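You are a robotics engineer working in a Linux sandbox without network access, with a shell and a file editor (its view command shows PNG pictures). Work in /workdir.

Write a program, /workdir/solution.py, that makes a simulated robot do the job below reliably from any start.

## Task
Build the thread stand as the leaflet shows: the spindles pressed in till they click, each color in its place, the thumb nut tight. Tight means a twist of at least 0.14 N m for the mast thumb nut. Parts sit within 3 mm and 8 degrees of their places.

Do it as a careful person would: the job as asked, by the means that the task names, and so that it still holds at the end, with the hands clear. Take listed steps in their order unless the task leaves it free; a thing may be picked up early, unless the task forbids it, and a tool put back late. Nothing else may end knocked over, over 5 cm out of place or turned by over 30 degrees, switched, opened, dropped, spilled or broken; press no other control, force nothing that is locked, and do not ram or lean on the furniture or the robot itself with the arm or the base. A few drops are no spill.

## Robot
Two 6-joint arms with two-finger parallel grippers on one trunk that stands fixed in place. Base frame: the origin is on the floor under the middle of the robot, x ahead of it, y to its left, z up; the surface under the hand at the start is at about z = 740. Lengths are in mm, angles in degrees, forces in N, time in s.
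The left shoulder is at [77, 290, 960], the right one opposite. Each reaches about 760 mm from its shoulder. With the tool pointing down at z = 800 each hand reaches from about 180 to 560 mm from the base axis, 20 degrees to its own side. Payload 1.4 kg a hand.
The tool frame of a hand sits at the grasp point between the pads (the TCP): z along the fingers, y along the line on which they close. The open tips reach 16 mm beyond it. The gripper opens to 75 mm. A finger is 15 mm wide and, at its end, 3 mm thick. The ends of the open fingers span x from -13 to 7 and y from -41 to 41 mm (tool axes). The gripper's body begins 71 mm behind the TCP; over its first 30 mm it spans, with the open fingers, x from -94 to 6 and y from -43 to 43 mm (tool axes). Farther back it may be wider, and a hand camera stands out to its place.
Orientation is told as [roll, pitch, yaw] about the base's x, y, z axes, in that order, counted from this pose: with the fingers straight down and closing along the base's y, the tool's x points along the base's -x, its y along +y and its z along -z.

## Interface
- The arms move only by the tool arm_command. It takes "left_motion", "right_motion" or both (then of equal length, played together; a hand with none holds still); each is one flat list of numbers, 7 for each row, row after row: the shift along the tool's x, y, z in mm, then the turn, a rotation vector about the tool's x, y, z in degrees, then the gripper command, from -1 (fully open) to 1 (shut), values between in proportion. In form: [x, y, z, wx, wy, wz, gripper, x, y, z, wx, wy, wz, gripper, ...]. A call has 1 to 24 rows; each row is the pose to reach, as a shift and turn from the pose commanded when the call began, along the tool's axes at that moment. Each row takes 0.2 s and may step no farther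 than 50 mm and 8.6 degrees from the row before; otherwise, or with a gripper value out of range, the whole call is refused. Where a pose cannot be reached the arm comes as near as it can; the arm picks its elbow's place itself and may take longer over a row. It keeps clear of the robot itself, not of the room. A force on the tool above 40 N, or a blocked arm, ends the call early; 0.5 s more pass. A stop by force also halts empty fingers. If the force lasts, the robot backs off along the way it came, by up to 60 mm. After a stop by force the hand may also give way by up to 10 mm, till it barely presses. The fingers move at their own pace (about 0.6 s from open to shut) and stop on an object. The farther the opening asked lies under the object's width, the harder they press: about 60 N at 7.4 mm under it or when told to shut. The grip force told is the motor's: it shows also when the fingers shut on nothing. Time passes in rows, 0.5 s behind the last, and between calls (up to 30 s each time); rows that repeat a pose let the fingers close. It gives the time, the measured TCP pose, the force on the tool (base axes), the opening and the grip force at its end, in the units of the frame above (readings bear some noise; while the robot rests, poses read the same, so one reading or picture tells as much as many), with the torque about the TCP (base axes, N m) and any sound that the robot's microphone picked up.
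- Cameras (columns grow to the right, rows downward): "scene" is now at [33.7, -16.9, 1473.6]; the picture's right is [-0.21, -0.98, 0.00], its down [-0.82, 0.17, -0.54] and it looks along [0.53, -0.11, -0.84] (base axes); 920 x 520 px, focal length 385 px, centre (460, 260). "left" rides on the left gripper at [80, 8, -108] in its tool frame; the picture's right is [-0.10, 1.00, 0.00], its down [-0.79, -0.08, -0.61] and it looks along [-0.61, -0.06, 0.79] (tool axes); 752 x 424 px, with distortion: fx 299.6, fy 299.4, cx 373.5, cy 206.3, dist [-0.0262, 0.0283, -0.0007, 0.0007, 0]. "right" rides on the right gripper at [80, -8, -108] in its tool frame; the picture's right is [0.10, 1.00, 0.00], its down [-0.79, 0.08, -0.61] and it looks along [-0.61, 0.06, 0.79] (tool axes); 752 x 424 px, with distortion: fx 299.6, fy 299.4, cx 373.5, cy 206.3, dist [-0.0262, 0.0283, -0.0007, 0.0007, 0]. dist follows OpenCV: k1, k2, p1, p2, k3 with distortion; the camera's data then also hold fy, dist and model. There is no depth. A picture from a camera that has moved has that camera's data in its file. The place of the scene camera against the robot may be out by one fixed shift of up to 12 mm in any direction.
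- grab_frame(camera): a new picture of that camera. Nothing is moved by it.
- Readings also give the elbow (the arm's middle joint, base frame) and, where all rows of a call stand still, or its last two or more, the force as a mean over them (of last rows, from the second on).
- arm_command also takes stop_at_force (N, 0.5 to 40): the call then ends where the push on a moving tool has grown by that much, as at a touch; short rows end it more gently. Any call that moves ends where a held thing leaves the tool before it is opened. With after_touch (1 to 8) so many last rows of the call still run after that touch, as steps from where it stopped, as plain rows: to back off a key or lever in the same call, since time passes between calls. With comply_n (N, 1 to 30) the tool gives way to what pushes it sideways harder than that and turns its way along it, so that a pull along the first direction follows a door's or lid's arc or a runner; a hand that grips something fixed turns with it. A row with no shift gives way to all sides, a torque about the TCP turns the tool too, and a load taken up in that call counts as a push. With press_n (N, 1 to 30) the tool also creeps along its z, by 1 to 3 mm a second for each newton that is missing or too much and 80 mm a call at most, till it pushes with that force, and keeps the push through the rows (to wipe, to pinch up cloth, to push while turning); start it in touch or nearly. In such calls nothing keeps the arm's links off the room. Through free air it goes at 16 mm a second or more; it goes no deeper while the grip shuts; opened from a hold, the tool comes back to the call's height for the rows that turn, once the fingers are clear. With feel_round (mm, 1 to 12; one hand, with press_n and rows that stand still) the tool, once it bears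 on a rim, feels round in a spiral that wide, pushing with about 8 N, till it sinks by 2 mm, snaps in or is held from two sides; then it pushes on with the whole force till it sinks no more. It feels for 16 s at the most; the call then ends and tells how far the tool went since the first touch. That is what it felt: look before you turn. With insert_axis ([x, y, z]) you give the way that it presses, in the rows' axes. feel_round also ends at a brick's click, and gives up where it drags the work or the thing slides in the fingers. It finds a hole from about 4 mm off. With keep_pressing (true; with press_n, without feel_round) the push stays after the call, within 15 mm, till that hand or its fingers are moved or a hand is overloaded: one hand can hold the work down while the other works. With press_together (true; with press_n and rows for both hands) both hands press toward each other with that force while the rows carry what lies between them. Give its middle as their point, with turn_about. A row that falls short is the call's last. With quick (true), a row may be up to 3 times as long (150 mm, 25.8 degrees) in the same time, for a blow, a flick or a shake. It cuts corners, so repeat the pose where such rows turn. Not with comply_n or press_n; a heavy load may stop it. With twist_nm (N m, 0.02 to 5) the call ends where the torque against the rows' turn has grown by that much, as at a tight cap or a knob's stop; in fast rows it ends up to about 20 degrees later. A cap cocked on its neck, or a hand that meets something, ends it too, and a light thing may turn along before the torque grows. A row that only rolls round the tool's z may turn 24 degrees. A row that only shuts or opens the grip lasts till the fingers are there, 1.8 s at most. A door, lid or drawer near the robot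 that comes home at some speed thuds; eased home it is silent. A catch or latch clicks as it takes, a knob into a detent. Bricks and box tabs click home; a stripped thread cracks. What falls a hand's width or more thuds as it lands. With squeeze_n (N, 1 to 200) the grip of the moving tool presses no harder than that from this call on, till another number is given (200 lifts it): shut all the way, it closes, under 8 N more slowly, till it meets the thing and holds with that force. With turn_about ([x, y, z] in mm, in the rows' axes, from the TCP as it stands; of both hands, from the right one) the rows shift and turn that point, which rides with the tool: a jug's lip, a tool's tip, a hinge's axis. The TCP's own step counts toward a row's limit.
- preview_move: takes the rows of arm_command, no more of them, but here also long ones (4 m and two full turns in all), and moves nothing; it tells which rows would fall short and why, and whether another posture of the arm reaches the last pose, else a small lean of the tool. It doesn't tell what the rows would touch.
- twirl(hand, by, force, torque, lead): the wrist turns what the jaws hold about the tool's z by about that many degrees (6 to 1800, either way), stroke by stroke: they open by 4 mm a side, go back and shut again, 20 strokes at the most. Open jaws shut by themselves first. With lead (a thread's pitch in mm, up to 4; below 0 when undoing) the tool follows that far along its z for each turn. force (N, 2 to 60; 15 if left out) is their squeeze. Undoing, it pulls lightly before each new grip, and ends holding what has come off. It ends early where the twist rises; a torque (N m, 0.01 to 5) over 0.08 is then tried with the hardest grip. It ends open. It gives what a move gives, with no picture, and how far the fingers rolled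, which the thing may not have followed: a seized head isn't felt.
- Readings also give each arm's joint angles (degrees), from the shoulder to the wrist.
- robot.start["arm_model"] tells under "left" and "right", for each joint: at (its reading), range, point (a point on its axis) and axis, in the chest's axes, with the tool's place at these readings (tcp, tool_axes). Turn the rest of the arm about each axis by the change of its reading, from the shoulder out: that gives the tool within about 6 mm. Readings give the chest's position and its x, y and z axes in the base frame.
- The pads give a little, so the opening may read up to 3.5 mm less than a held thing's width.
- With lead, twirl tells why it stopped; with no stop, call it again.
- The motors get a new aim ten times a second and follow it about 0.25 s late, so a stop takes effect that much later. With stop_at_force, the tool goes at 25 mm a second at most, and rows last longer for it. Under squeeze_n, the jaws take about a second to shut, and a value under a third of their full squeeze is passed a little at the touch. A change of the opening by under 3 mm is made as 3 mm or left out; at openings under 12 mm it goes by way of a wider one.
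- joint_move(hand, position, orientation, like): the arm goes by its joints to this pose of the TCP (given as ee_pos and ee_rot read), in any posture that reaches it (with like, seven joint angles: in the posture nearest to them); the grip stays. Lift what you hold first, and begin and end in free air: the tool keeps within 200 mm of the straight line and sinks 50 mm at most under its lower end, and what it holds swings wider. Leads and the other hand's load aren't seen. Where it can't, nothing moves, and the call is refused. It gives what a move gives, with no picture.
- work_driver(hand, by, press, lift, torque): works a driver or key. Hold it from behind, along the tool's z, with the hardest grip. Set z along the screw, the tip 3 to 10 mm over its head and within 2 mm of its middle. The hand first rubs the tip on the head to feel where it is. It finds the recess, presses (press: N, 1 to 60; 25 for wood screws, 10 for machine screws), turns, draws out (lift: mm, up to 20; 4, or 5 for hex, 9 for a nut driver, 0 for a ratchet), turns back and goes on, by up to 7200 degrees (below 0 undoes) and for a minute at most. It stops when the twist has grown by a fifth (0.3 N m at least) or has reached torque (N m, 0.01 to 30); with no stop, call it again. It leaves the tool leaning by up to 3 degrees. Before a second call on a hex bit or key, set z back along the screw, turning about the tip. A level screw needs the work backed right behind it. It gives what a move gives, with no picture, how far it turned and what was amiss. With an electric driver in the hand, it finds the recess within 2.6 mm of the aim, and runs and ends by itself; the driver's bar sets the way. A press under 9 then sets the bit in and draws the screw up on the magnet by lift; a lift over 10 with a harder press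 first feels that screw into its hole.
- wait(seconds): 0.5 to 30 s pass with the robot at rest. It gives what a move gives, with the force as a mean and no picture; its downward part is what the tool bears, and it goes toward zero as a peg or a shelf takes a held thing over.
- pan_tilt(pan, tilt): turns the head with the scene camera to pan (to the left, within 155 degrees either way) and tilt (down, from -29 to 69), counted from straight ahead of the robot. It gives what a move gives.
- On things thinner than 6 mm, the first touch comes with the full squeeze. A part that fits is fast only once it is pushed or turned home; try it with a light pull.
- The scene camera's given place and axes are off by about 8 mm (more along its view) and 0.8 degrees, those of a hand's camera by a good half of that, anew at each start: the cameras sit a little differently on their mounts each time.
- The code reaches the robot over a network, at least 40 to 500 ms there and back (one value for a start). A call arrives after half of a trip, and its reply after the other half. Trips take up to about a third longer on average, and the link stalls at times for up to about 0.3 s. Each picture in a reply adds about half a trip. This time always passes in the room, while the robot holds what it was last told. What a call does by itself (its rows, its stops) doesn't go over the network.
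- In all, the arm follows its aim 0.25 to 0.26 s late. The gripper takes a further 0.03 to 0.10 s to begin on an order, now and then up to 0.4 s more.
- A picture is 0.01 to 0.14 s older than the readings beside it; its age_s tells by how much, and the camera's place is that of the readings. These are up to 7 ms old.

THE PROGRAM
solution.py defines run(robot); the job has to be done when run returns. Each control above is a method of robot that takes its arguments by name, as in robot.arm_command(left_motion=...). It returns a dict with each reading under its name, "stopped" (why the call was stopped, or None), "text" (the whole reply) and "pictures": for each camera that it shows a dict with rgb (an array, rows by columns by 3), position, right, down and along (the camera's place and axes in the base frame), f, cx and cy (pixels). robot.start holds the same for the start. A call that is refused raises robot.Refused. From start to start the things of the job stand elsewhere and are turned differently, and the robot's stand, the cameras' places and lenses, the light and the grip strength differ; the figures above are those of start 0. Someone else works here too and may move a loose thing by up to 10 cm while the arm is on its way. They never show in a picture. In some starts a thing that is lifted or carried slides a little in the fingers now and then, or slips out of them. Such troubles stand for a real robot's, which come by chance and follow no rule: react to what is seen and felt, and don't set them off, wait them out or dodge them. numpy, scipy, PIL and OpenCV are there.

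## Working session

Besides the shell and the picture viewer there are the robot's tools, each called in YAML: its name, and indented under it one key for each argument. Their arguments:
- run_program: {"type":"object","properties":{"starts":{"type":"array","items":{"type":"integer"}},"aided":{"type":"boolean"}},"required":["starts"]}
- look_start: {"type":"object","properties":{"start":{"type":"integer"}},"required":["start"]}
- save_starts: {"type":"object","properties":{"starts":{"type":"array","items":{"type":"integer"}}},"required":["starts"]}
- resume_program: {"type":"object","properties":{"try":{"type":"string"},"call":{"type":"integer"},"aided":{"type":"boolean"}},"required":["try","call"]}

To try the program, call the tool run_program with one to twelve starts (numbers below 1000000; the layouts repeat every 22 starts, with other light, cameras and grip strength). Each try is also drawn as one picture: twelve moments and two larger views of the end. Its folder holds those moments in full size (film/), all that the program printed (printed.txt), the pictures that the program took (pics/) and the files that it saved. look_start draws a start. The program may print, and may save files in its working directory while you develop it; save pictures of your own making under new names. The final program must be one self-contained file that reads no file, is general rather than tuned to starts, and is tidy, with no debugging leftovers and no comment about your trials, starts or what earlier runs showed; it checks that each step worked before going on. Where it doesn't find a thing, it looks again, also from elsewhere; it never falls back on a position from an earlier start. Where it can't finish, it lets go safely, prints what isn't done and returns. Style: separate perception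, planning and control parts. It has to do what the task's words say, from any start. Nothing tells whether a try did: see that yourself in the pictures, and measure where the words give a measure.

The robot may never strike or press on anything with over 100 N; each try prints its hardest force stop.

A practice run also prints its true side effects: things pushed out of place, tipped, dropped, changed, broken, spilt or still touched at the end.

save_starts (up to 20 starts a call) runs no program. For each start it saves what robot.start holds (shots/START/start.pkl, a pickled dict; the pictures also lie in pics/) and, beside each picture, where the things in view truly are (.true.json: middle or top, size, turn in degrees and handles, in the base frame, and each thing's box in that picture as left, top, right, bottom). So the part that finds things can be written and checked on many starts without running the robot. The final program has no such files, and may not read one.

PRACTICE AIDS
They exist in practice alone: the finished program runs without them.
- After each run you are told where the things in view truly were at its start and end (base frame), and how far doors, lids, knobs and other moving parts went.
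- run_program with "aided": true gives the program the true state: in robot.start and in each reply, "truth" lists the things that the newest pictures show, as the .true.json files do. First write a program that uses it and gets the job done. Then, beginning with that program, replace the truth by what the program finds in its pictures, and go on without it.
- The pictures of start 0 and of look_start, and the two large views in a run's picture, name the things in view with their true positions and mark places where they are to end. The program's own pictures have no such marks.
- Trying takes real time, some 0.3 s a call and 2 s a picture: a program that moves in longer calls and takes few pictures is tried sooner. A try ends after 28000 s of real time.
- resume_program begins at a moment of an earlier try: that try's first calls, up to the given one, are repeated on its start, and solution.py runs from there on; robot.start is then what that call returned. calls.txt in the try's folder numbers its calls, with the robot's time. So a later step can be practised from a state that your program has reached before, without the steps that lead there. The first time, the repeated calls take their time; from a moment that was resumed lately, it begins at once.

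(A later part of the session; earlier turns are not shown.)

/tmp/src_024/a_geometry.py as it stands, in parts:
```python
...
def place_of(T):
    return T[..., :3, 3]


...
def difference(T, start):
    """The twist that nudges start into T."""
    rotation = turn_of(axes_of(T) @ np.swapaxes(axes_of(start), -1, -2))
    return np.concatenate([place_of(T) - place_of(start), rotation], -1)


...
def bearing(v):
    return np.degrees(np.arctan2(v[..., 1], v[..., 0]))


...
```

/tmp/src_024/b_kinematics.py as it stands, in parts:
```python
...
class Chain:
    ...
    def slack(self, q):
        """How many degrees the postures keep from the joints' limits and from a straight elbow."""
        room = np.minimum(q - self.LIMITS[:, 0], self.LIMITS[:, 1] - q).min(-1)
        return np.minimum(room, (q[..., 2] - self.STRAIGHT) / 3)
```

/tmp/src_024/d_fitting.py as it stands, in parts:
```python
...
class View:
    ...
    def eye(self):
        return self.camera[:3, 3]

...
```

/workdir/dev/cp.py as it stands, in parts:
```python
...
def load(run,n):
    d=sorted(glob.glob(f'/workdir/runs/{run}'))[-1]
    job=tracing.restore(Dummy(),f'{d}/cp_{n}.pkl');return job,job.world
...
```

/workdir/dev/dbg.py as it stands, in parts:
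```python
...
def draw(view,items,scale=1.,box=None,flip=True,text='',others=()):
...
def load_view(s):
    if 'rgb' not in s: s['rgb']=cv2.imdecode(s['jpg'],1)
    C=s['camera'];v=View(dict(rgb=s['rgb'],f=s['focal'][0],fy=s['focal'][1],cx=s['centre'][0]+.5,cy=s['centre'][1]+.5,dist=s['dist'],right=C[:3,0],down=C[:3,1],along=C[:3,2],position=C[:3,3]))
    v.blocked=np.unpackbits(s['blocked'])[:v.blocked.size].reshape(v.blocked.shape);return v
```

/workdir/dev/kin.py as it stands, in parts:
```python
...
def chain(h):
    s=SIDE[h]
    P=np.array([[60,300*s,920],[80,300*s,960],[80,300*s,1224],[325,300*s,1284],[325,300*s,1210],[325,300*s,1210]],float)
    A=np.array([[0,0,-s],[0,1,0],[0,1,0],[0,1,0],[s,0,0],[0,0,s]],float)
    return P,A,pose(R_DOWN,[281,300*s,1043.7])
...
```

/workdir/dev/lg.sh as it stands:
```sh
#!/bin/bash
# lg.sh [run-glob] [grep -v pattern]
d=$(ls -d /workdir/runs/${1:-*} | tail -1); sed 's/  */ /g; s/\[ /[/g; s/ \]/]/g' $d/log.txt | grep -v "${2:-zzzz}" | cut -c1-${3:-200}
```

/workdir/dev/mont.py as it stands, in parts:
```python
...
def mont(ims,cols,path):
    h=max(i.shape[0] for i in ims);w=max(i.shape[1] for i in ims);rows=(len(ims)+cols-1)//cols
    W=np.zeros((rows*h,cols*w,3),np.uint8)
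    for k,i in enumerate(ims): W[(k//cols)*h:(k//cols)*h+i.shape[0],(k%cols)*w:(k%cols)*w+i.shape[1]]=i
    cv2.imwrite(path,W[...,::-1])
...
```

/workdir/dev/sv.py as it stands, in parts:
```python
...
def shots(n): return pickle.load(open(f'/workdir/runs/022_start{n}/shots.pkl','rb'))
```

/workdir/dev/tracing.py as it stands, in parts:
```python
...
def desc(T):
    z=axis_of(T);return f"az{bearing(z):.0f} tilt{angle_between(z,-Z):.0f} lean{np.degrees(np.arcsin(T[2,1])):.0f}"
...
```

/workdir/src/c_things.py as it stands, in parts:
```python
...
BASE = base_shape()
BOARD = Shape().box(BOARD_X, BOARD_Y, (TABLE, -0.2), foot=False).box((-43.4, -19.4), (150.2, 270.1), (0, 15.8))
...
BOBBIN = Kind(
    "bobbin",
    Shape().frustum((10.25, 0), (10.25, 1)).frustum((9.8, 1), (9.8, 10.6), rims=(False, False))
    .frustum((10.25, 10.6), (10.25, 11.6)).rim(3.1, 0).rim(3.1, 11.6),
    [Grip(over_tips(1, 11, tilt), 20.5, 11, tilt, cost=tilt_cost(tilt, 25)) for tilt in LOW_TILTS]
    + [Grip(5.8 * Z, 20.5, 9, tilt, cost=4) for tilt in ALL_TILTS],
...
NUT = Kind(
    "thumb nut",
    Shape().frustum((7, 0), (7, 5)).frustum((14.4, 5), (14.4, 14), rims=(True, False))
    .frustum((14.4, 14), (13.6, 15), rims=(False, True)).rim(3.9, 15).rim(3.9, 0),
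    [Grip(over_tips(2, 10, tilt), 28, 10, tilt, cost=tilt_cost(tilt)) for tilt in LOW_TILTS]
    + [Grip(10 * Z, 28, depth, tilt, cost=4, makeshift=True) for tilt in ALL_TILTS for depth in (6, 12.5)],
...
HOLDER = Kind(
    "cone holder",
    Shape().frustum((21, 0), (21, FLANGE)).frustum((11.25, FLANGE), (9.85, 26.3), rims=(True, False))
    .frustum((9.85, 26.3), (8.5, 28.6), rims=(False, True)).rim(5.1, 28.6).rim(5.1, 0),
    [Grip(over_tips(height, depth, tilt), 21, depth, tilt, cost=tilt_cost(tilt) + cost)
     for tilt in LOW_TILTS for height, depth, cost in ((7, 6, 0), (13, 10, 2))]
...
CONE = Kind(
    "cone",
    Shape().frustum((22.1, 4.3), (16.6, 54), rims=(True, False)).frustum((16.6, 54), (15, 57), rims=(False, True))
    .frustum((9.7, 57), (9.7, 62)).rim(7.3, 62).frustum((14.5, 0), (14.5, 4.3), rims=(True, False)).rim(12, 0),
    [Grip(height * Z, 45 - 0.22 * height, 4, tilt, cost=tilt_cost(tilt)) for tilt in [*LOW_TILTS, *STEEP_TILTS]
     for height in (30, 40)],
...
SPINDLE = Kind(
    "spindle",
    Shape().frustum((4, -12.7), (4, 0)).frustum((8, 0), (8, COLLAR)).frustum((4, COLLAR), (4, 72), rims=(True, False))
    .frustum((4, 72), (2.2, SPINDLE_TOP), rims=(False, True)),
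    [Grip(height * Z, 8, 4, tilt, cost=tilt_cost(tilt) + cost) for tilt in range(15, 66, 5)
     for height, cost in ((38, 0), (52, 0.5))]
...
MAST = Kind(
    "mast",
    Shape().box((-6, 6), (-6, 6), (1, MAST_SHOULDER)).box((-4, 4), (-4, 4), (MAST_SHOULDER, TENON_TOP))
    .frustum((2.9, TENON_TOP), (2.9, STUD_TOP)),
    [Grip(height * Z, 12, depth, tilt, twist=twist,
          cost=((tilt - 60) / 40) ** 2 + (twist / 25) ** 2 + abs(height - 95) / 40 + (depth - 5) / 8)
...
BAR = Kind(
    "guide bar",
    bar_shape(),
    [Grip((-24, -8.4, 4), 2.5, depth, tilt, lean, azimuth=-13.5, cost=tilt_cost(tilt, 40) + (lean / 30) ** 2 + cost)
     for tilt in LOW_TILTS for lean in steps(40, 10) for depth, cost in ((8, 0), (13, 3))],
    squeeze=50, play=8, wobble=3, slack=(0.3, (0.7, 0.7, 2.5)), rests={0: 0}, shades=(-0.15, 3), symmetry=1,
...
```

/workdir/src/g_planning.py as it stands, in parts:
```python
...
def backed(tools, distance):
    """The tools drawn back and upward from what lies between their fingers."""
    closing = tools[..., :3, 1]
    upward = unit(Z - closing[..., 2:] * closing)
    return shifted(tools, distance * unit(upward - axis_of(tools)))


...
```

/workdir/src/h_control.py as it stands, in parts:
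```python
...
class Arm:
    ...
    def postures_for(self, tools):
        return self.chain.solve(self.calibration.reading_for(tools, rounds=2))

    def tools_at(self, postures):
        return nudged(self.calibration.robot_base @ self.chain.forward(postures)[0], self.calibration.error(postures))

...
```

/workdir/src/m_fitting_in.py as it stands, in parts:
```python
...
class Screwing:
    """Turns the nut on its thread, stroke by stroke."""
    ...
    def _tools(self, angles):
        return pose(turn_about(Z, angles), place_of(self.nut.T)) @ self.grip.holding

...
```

View /workdir/v/m.png

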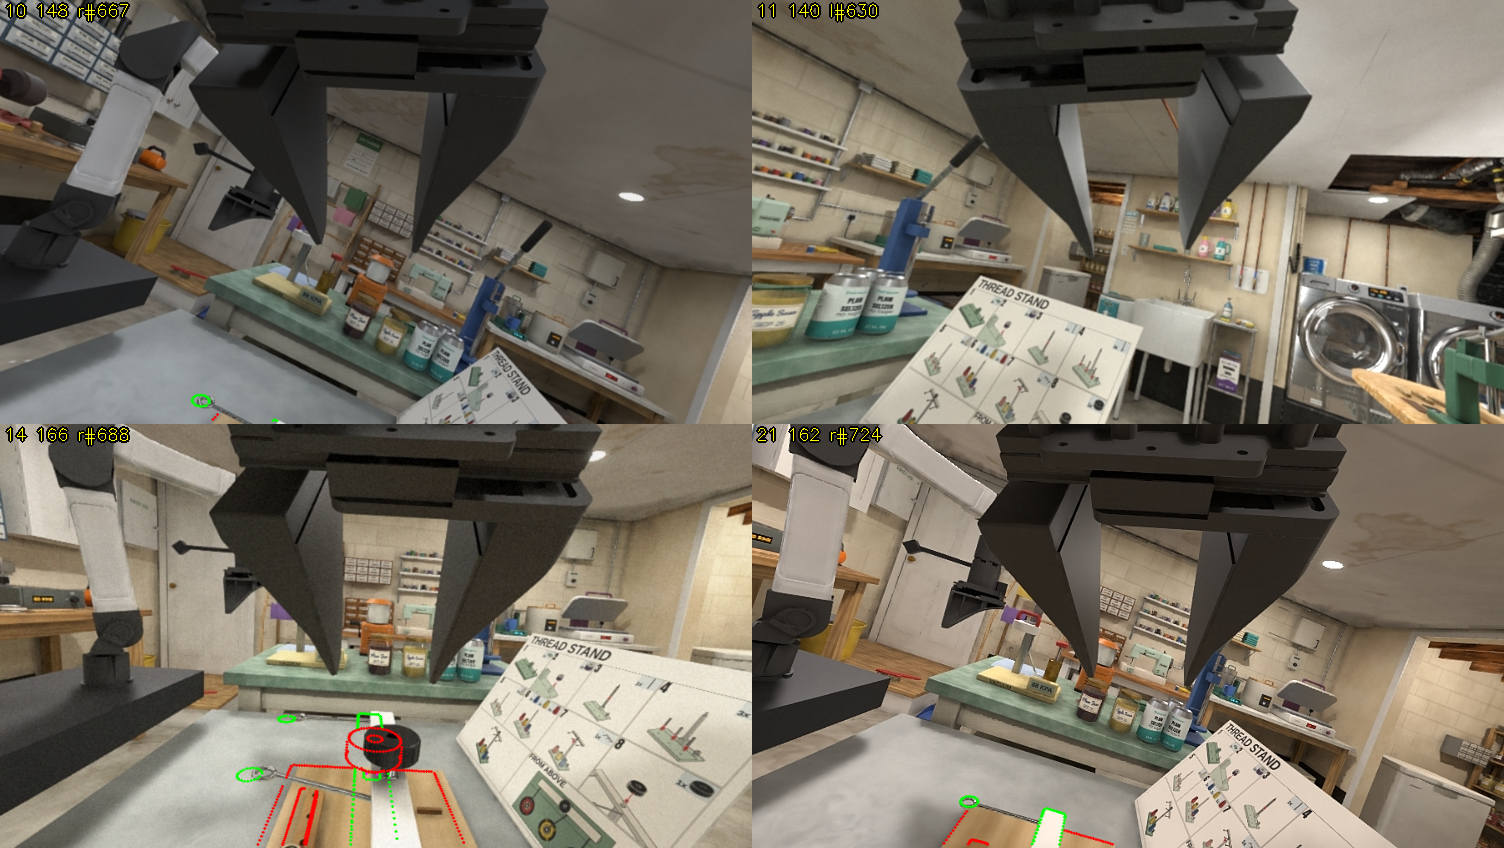

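```bash
cd /workdir && export OMP_NUM_THREADS=1 OPENBLAS_NUM_THREADS=1; cat src/b_kinematics.py src/e_calibration.py | grep -v "^import\|^from"; python3 - <<'E'
import sys;sys.path[:0]=['/workdir/dev']
from cp import *
for run,n in (('10',663),('11',625),('14',683),('21',719),('2',566)):
    job,w=load('027_start'+run,n);nut=[p for p in w.parts if p.kind is NUT][0]
    s=Screwing(w,nut);a=s.arm
    print(run,a.name,tracing.desc(s.grip.holding),s.first,s.last,bearing(place_of(nut.T)-a.shoulder))
    for ang in (s.first,(s.first+s.last)/2,s.last):
      for d in (0,20,50):
        T=backed(s._tools(ang),d);q=a.postures_for(T);print('  ',round(ang),d,q.round(),'slack %.0f'%a.chain.slack(q),difference(a.tools_at(q),T).round())
E
```

```text
# ======================================================================== kinematics


class Chain:
    """The joints of one arm in the robot's base frame. side is 1 for the left arm, -1 for the right."""

    LIMITS = np.array([(-148, 173), (-88, 118), (2, 175), (-88, 88), (2, 178), (-118, 118)], float)
    HOME = np.array([0, 0, 90, 90, 90, 0], float)
    UPPER_ARM, FOREARM, WRIST = 264.0, np.hypot(245, 60), 74.0
    STRAIGHT = np.degrees(np.arctan2(60, 245))
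    WRIST_IN_TOOL = np.array([-44, 0, -166.3])

    def __init__(self, side):
        self.side = side
        self.points = np.array([(60, 0, 920), (80, 0, 960), (80, 0, 1224), (325, 0, 1284),
                                (325, 0, 1210), (325, 0, 1210)]) + 300 * side * Y
        self.axes = np.array([-side * Z, Y, Y, Y, side * X, side * Z])
        self.tool = pose(DOWN, (281, 300 * side, 1043.7))

    def forward(self, q):
        """The tool's pose, and a point on each joint's axis with that axis."""
        T = pose(p=np.zeros((*q.shape[:-1], 3)))
        points, axes = [], []
        for j, (point, axis) in enumerate(zip(self.points, self.axes)):
            points.append(apply(T, point))
            axes.append(axes_of(T) @ axis)
            R = turn_about(axis, q[..., j] - self.HOME[j])
            T = T @ pose(R, point - R @ point)
        return T @ self.tool, np.stack(points, -2), np.stack(axes, -2)

    def solve(self, T):
        """The joint angles for these tool poses; out of reach, the elbow's angle falls below its range."""
        wrist = apply(T, self.WRIST_IN_TOOL) - self.points[1] + 20 * X
        azimuth = bearing(wrist)
        M = turn_about(Z, -azimuth) @ axes_of(T) @ DOWN
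        lean = np.degrees(np.arcsin(np.clip(-M[..., 1, 2], -1, 1)))
        pitch = np.arctan2(M[..., 0, 2], M[..., 2, 2])
        roll = np.degrees(np.arctan2(M[..., 1, 0], M[..., 1, 1]))
        out = norm(wrist[..., :2]) - 20 + self.WRIST * np.sin(pitch)
        up = wrist[..., 2] + self.WRIST * np.cos(pitch)
        a, b, span = self.UPPER_ARM, self.FOREARM, np.hypot(out, up)
        bend = np.arccos(np.clip((span ** 2 - a * a - b * b) / (2 * a * b), -1, 1))
        shoulder = 90 - np.degrees(np.arctan2(up, out) + np.arctan2(b * np.sin(bend), a + b * np.cos(bend)))
        elbow = np.degrees(bend) + self.STRAIGHT
        hand = wrapped(np.degrees(pitch) + 180 - shoulder - elbow)
        elbow = np.where(span > a + b, a + b - span, elbow)
        return np.stack([-self.side * azimuth, shoulder, elbow, hand, 90 + self.side * lean, self.side * roll], -1)

    def nearest(self, T):
        """The postures within the joints' limits that come nearest to these tool poses."""
        q = self.solve(T).clip(*self.LIMITS.T)
        q[..., 2] = np.maximum(q[..., 2], self.STRAIGHT + 0.5)
        return q

    def slack(self, q):
        """How many degrees the postures keep from the joints' limits and from a straight elbow."""
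        room = np.minimum(q - self.LIMITS[:, 0], self.LIMITS[:, 1] - q).min(-1)
        return np.minimum(room, (q[..., 2] - self.STRAIGHT) / 3)

# ======================================================================== perception: where a hand truly is


class Calibration:
    """Turns an arm's readings into its true pose in the world's frame.

    A Kalman filter over the arm's errors. Its last six states hold what is left over near the latest posture.
    """

    LOCAL_SPAN = 30.0

    def __init__(self, chain, robot_base, q):
        self.chain, self.robot_base = chain, robot_base
        self.posture, self.anchor, self.play = q, q, np.zeros(6)
        count = self.features(q).shape[-1]
        self.mean, self.covariance = np.zeros(count), np.eye(count)

    def follow(self, q):
        """Keeps track of the side of its backlash that each joint lies on."""
        self.play = np.clip(self.play + (q - self.posture) / 0.2, -1, 1)
        self.posture = q

    def features(self, q):
        """For each error of the arm, the twist that one standard deviation of it gives the tool."""
        T, points, axes = self.chain.forward(q)
        p = place_of(T)[..., None, :]
        same = np.broadcast_to(np.eye(3), axes_of(T).shape)

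        def shifts(directions):
            return np.concatenate([directions, 0 * directions], -1)

        def turns(about, through):
            return np.concatenate([np.radians(np.cross(about, p - through)), about], -1)

        joints = turns(axes, points)
        waves = [size * joints * wave(np.radians(rate * q))[..., None]
                 for rate, size in ((2, 0.6), (4, 0.2)) for wave in (np.sin, np.cos)]
        stretch = [3.0 * shifts(same) * (p - (450, 0, 880))[..., i, None] / 100 for i in range(3)]
        rows = [2.5 * joints, 15.0 * shifts(same), turns(same, points[..., :1, :]), *waves, *stretch,
                2.0 * shifts(np.swapaxes(axes_of(T), -1, -2)), 0.07 * joints * self.play[:, None],
                0.9 * shifts(same), 0.15 * turns(same, p)]
        rows = np.concatenate(rows, -2).reshape(*q.shape[:-1], -1, 2, 3) @ axes_of(self.robot_base).T
        return np.swapaxes(rows.reshape(*q.shape[:-1], -1, 6), -1, -2)

    def _kept(self, q):
        """For each state, how much of it still holds at this posture."""
        kept = np.ones((*q.shape[:-1], len(self.mean)))
        kept[..., -6:] = np.exp(-norm(q - self.anchor) / self.LOCAL_SPAN)[..., None]
        return kept

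    def error(self, q):
        return (self.features(q) @ (self.mean * self._kept(q))[..., None])[..., 0]

    def true_pose(self, reading):
        return nudged(self.robot_base @ reading, self.error(self.chain.nearest(reading)))

    def reading_for(self, T, rounds=3):
        """The reading at which the tool truly is at T."""
        to_robot = inverse(self.robot_base)
        reading = to_robot @ nudged(T, -self.error(self.posture))
        for _ in range(rounds):
            reading = to_robot @ nudged(T, -self.error(self.chain.nearest(reading)))
        return reading

    def spread(self):
        """Moves the filter on to the present posture, and gives the covariance of the tool's twist there."""
        kept = self._kept(self.posture) * np.r_[np.ones(len(self.mean) - 6), np.full(6, 0.97)]
        self.mean = self.mean * kept
        self.covariance = self.covariance * np.outer(kept, kept) + np.diag(1 - kept ** 2)
        self.anchor = self.posture
        features = self.features(self.posture)
        return features @ self.covariance @ features.T

    def learn(self, twist, covariance):
        """Takes in a twist of the tool that was fitted with spread() as its prior, and the covariance left."""
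        features = self.features(self.posture)
        prior = features @ self.covariance @ features.T
        gain = self.covariance @ features.T @ np.linalg.inv(prior)
        self.mean = self.mean + gain @ twist
        self.covariance = self.covariance - gain @ (prior - covariance) @ gain.T


def find_camera_mount(view, side, opening):
    """Where the camera sits on the gripper, from the fingers in its picture; None if they don't show well."""
    view.camera = camera_mount(side)
    freedom = Freedom(np.zeros(3), scatter(5, 0.4))
    fingers = Body(finger_outline(opening), np.eye(4), freedom)
    starts = [search(view, [fingers], {freedom: np.r_[axis_of(view.camera) * depth, 0, 0, 0]}, freedom, 30)
              for depth in steps(15, 3)]
    fit = Fit([view], [fingers], best_of(starts, 1)[0])
    return inverse(fit.pose(fingers)) @ view.camera if fit.support() > 0.55 else None


def anchor(view, bodies, others):
    """Fits the view's camera, which may be far off, to the bodies."""
    freedom, sight = view.freedoms[0], axis_of(view.camera)
    shift, angle = np.sqrt(np.diag(freedom.covariance).reshape(2, 3).mean(1))
    starts, blurs = [{}], (4, 3, 2, 1)
    if shift > 2 or angle > 0.5:
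        twists = [np.r_[sight * depth + np.radians(roll) * np.cross(sight, freedom.pivot - view.eye), sight * roll]
                  for depth, roll in zip(*grid(steps(2 * shift, 8), steps(2 * angle, 2.5)))]
        reach = min(5 * shift + 12 * angle, 70)
        starts += best_of([search(view, bodies, {freedom: twist}, freedom, reach, others, 7) for twist in twists], 3)
        blurs = (6, *blurs)
    return max((Fit([view], bodies, start, others, blurs, 4.0) for start in starts), key=lambda fit: fit.merit)
10 right az0 tilt50 lean0 89.45092754030622 -21.549072459693768 29.450927540306232
   89 0 [ 21.  51.  37.  65.  46. -56.] slack 8 [-0. -0. -0. -0.  0.  0.]
   89 20 [ 20.  54.  26.  73.  45. -57.] slack 4 [-0. -0. -0. -0.  0.  0.]
   89 50 [ 19.  58.  -9.  83.  45. -59.] slack -11 [ -1.   0. 106.   7. -21.   0.]
   34 0 [31. 25. 84. 17. 89.  0.] slack 23 [-0. -0.  0.  0.  0.  0.]
   34 20 [31. 23. 83. 20. 89.  0.] slack 23 [-0. -0.  0.  0.  0.  0.]
   34 50 [31. 20. 81. 25. 89.  0.] slack 22 [-0. -0.  0.  0.  0.  0.]
   -22 0 [ 41.  44.  49.  54. 135.  54.] slack 12 [-0.  0. -0.  0. -0.  0.]
   -22 20 [ 42.  45.  44.  59. 135.  55.] slack 10 [-0.  0. -0.  0. -0.  0.]
   -22 50 [ 44.  47.  33.  69. 136.  56.] slack 6 [ 0.  0.  0.  0. -0.  0.]
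11 left az0 tilt55 lean0 27.24128021385524 -83.75871978614475 -29.75871978614476
   27 0 [ 39.  52.  38.  64. 137.  52.] slack 8 [-0. -0.  0.  0. -0.  0.]
   27 20 [ 40.  54.  31.  70. 138.  53.] slack 6 [-0. -0.  0.  0. -0.  0.]
   27 50 [ 41.  59.  -5.  83. 138.  55.] slack -7 [  0.  -3.  95. -12. -14.  -0.]
   -28 0 [28. 27. 86. 15. 90. -1.] slack 24 [ 0.  0.  0.  0. -0.  0.]
   -28 20 [28. 24. 85. 18. 90. -1.] slack 24 [ 0.  0. -0.  0. -0.  0.]
   -28 50 [28. 21. 84. 23. 90. -1.] slack 24 [ 0.  0. -0.  0. -0.  0.]
   -84 0 [ 18.  51.  42.  61.  41. -54.] slack 9 [ 0.  0. -0.  0.  0.  0.]
   -84 20 [ 17.  52.  35.  67.  40. -55.] slack 7 [ 0.  0. -0.  0.  0.  0.]
   -84 50 [ 15.  59.  -1.  82.  39. -57.] slack -5 [  5.  -2.  79.  -4. -15.  -0.]
14 right az0 tilt45 lean0 82.77540658001986 -28.224593419980142 19.775406580019858
   83 0 [ 11.  41.  51.  66.  48. -61.] slack 13 [-0. -0. -0. -0.  0.  0.]
   83 20 [ 10.  42.  45.  72.  48. -63.] slack 10 [-0. -0. -0. -0.  0.  0.]
   83 50 [  9.  47.  30.  84.  47. -64.] slack 4 [-0. -0. -0. -0.  0.  0.]
   27 0 [19. 18. 90. 22. 85. -1.] slack 25 [-0.  0.  0.  0. -0.  0.]
   27 20 [19. 17. 89. 26. 85. -1.] slack 25 [-0.  0.  0.  0. -0.  0.]
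   27 50 [19. 14. 85. 32. 84. -2.] slack 24 [-0.  0.  0.  0. -0.  0.]
   -28 0 [ 30.  31.  68.  48. 128.  53.] slack 18 [-0.  0. -0.  0. -0.  0.]
   -28 20 [ 31.  31.  65.  53. 128.  54.] slack 17 [-0.  0. -0.  0. -0.  0.]
   -28 50 [ 32.  31.  58.  61. 129.  55.] slack 15 [-0.  0. -0.  0. -0.  0.]
21 right az0 tilt45 lean0 81.35626125750711 -29.643738742492886 27.356261257507114
   81 0 [ 16.  48.  40.  69.  50. -55.] slack 9 [-0. -0. -0. -0.  0.  0.]
   81 20 [ 15.  50.  33.  75.  50. -56.] slack 6 [-0. -0. -0. -0.  0.  0.]
   81 50 [ 14.  57.  -4.  89.  49. -58.] slack -6 [  7.   2.  87.   4. -17.   0.]
   26 0 [25. 27. 79. 29. 90.  1.] slack 22 [-0. -0.  0. -0. -0. -0.]
   26 20 [25. 25. 77. 33. 90.  1.] slack 21 [-0. -0.  0. -0. -0. -0.]
   26 50 [25. 23. 75. 38. 90.  1.] slack 20 [-0.  0. -0. -0. -0. -0.]
   -30 0 [ 34.  47.  42.  67. 130.  57.] slack 9 [ 0.  0.  0. -0. -0.  0.]
   -30 20 [ 35.  49.  35.  73. 130.  58.] slack 7 [ 0.  0.  0.  0. -0.  0.]
   -30 50 [ 36.  56.  -2.  88. 130.  59.] slack -5 [  7.   6.  77.   9. -13.   0.]
2 left az0 tilt45 lean0 15.716197657906854 -95.28380234209314 -32.283802342093146
   16 0 [ 42.  32.  67.  50. 128.  47.] slack 18 [-0. -0. -0.  0.  0. -0.]
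   16 20 [ 43.  31.  64.  54. 128.  48.] slack 17 [-0. -0. -0.  0.  0. -0.]
   16 50 [ 44.  32.  57.  62. 129.  49.] slack 14 [-0. -0. -0. -0.  0. -0.]
   -40 0 [32. 19. 89. 24. 85. -7.] slack 25 [ 0.  0. -0.  0.  0. -0.]
   -40 20 [32. 17. 87. 27. 85. -7.] slack 25 [ 0.  0. -0.  0.  0. -0.]
   -40 50 [31. 15. 84. 33. 85. -7.] slack 23 [ 0.  0. -0.  0.  0. -0.]
   -95 0 [ 23.  42.  49.  69.  48. -67.] slack 12 [-0.  0. -0.  0.  0. -0.]
   -95 20 [ 22.  44.  42.  75.  48. -68.] slack 10 [-0.  0. -0.  0.  0. -0.]
   -95 50 [ 21.  50.  25.  88.  48. -70.] slack 0 [-0.  0.  0.  0.  0.  0.]
```

```bash
cd /workdir && export OMP_NUM_THREADS=1 OPENBLAS_NUM_THREADS=1; for s in 0 15 10 14 21; do echo == $s; dev/lg.sh "027_start$s" "lookout" 200 | grep -B9 -m1 "MISHAP.*show in the hand"; done
```

```text
== 0
#110 PLAN mast [134. 184. 14.] left final=True cost 7.6 az0 tilt36 lean36 hold az0 tilt90 lean0 to [39. 0. 10.]
#114 look 27 l sup 0.65/56 0.67/48 ign 1 tw [0.7 2.6 -1.4 -0. 0.1 0.]
#114 fit mast [27] 0.53/209 [0.8 1.5 -0.1 0.1 0. -0.1] err[0.8 2. -0.1] tilt 90.1/90 base [0.2 0.2 0.]
#116 look 28 l sup 0.65/27 0.61/21 ign 3 tw [-1.2 0.3 0. 0. 0.1 -0.]
#116 fit mast [28] 0.54/239 [0.8 -0.3 0. 0. 0. 0.2] err[1.6 1.7 -0.] tilt 90.1/90 base [0.2 0.2 0.]
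#120 closed mast w 15.5 g 59.9 off [-0.2 0.9 -2.3 0.2 0.4 -0.2]
#122 look 29 l sup 0.60/23 0.55/17 ign 3 tw [-0.4 -0.2 -0.2 0.1 0.2 -0.]
#122 WEAK find mast sup 0.28 n 64 err[2.9 -2.5 1.1] tilt 77.4/91
#122 WEAK find mast sup 0.28 n 64 err[2.9 -2.5 1.1] tilt 77.3/91
#122 MISHAP the mast doesn't show in the hand @ __init__ < see_held < take < fetch < install
== 15
#114 PLAN mast [134. 184. 14.] left final=True cost 6.9 az0 tilt36 lean36 hold az0 tilt90 lean0 to [39. 0. 10.]
#118 look 29 l sup 0.61/69 0.68/77 ign 1 tw [-0.9 -1.8 2.4 -0.2 -0.1 0.2]
#118 fit mast [29] 0.55/207 [0.8 1.2 -0.1 0.1 0. 0.] err[0.8 1.7 -0.1] tilt 90.1/90 base [0.1 0.2 0.]
#120 look 30 l sup 0.69/31 0.68/25 ign 1 tw [-0.1 -0.8 -0. -0.1 0. 0.]
#120 fit mast [30] 0.57/232 [-0. -0.5 0. 0. 0. 0.] err[0.8 1.2 -0.] tilt 90.1/90 base [0.1 0.2 0.]
#125 closed mast w 15.5 g 53.7 off [1.2 0.7 0.6 0.1 -0.1 0.1]
#127 look 31 l sup 0.69/33 0.64/20 ign 1 tw [-0.8 0.2 -2.2 0.1 0.2 -0.]
#127 WEAK find mast sup 0.30 n 65 err[4.1 -3.1 -0.3] tilt 79.3/91
#127 WEAK find mast sup 0.17 n 106 err[-0.7 0.8 0.1] tilt 91.8/91
#127 MISHAP the mast doesn't show in the hand @ __init__ < see_held < take < fetch < install
== 10
#299 PLAN cone holder [133. 353. 14.] left final=True cost 0.7 az0 tilt30 lean0 hold az0 tilt30 lean0 to [-27. 76. 22.]
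#302 look 68 l sup 0.65/59 ign 6 tw [0.4 -0.6 0.7 0. -0. 0.]
#302 fit cone holder [68] 0.76/178 [-0.1 0.1 0. 0.1 -0. 0.] err[0.9 0.2 0.3] tilt 0.1/0 base [-1.1 1. -0.]
#304 look 69 l sup 0.67/49 ign 7 tw [0.2 0.1 0.4 0. -0. -0.]
#304 fit cone holder [69] 0.65/193 [-0.6 -0. 0. 0. -0. 0.] err[0.3 0.2 0.3] tilt 0.2/0 base [-1.1 1. -0.]
#312 closed cone holder w 21.4 g 16.0 off [-1.1 -0.1 -1.9 0.1 0.2 -0.2]
#314 look 70 l sup 0.58/56 ign 6 tw [0.5 -0.9 0.7 -0. -0. -0.]
#314 WEAK find cone holder sup 0.17 n 173 err[1.6 1.6 16.5] tilt 10.4/0
#314 WEAK find cone holder sup 0.17 n 173 err[1.6 1.6 16.5] tilt 10.4/0
#314 MISHAP the cone holder doesn't show in the hand @ __init__ < see_held < take < fetch < install
== 14
#81 PLAN cone holder [195. 178. 11.] left final=False cost 5.4 az-31 tilt54 lean6 hold az5 tilt78 lean20 to [-35. 460. -1.]
#86 look 23 l sup 0.55/77 ign 1 tw [-0.2 0.3 -1.8 0. 0.3 0.1]
#86 fit cone holder [23] 0.51/201 [0.6 -1.1 -0.2 -0.8 -0.9 0.4] err[2.2 -1.7 -0.2] tilt 25.3/26 base [0.2 0. 0.]
#88 look 24 l sup 0.31/14 ign 2 tw [0. 0. 0.3 -0. -0. 0.]
#88 fit cone holder [24] 0.52/63 [0.4 -0.3 -0.6 -1.6 1.9 0.7] err[2.6 -2. -0.7] tilt 27.3/26 base [0.2 0. 0.]
#93 closed cone holder w 19.4 g 16.3 off [4.2 -1.1 5.6 -0.6 -1.3 0.2]
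#95 look 25 l sup 0.37/30 ign 2 tw [-1.5 0.1 -1.8 -0. 0.1 -0.1]
#95 WEAK find cone holder sup 0.17 n 180 err[-0.7 -4.1 0.1] tilt 26.6/24
#95 WEAK find cone holder sup 0.17 n 180 err[-0.7 -4.1 0.1] tilt 26.6/24
#95 MISHAP the cone holder doesn't show in the hand @ __init__ < see_held < take < move_aside
== 21
#62 PLAN cone holder [245. -65. 3.] right final=False cost 6.7 az16 tilt56 lean-20 hold az-14 tilt56 lean-20 to [-14. -267. 0.]
#66 look 19 r sup 0.62/72 ign 1 tw [0.4 -0.3 -1.6 -0.1 0.1 -0.1]
#66 fit cone holder [19] 0.69/211 [0.6 0.8 -0.1 0. -0. -0.] err[1.7 0.3 0.3] tilt 0.1/0 base [0.1 0.1 0.]
#68 look 20 r sup 0.64/70 ign 1 tw [-0.2 -0. -0.2 -0.1 0. 0.]
#68 fit cone holder [20] 0.69/230 [0. -0.8 0. 0. -0. 0.] err[1.8 -0.5 0.3] tilt 0.1/0 base [0.1 0.1 0.]
#72 closed cone holder w 19.4 g 16.4 off [4.1 0.5 8.3 0.4 -1.5 0.1]
#74 look 21 r sup 0.60/71 ign 1 tw [-0.4 -0.1 -1.3 -0. 0.1 -0.]
#74 WEAK find cone holder sup 0.26 n 239 err[-5.9 -5.6 -5.5] tilt 15.7/17
#74 WEAK find cone holder sup 0.25 n 238 err[-5.8 -5.5 -5.5] tilt 15.6/17
#74 MISHAP the cone holder doesn't show in the hand @ __init__ < see_held < take < move_aside
```

```bash
cd /workdir && export OMP_NUM_THREADS=1 OPENBLAS_NUM_THREADS=1; cat > dev/mv.py <<'E'
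"mv.py batch '[(start,shot),...]' cols scale [box]: shots of several runs"
import sys;sys.path[:0]=['/workdir/src','/workdir/dev']
from dbg import *
from c_things import *
SH={k.name:k.shape for k in (BOBBIN,NUT,HOLDER,CONE,SPINDLE,MAST,BAR)};SH['base']=BASE
ims=[];box=eval(sys.argv[5]) if len(sys.argv)>5 else None
for run,i in eval(sys.argv[2]):
    S=pickle.load(open(f'/workdir/runs/{sys.argv[1]}_start{run}/shots.pkl','rb'));v=load_view(S[i]);its=[(BOARD,np.eye(4))]+[(SH[n],T) for n,T in S[i]['items']]
    ims.append(draw(v,its,float(sys.argv[4]),box,True,f"{run} {i} {S[i]['tag']}",its))
mont(ims,int(sys.argv[3]),'/workdir/v/m.png')
E
python3 dev/mv.py 027 "[(0,28),(0,29),(15,31),(10,69),(10,70),(14,24),(14,25),(21,20),(21,21)]" 3 1.3 "(176,80,576,400)"
```

```text
(no output)
```

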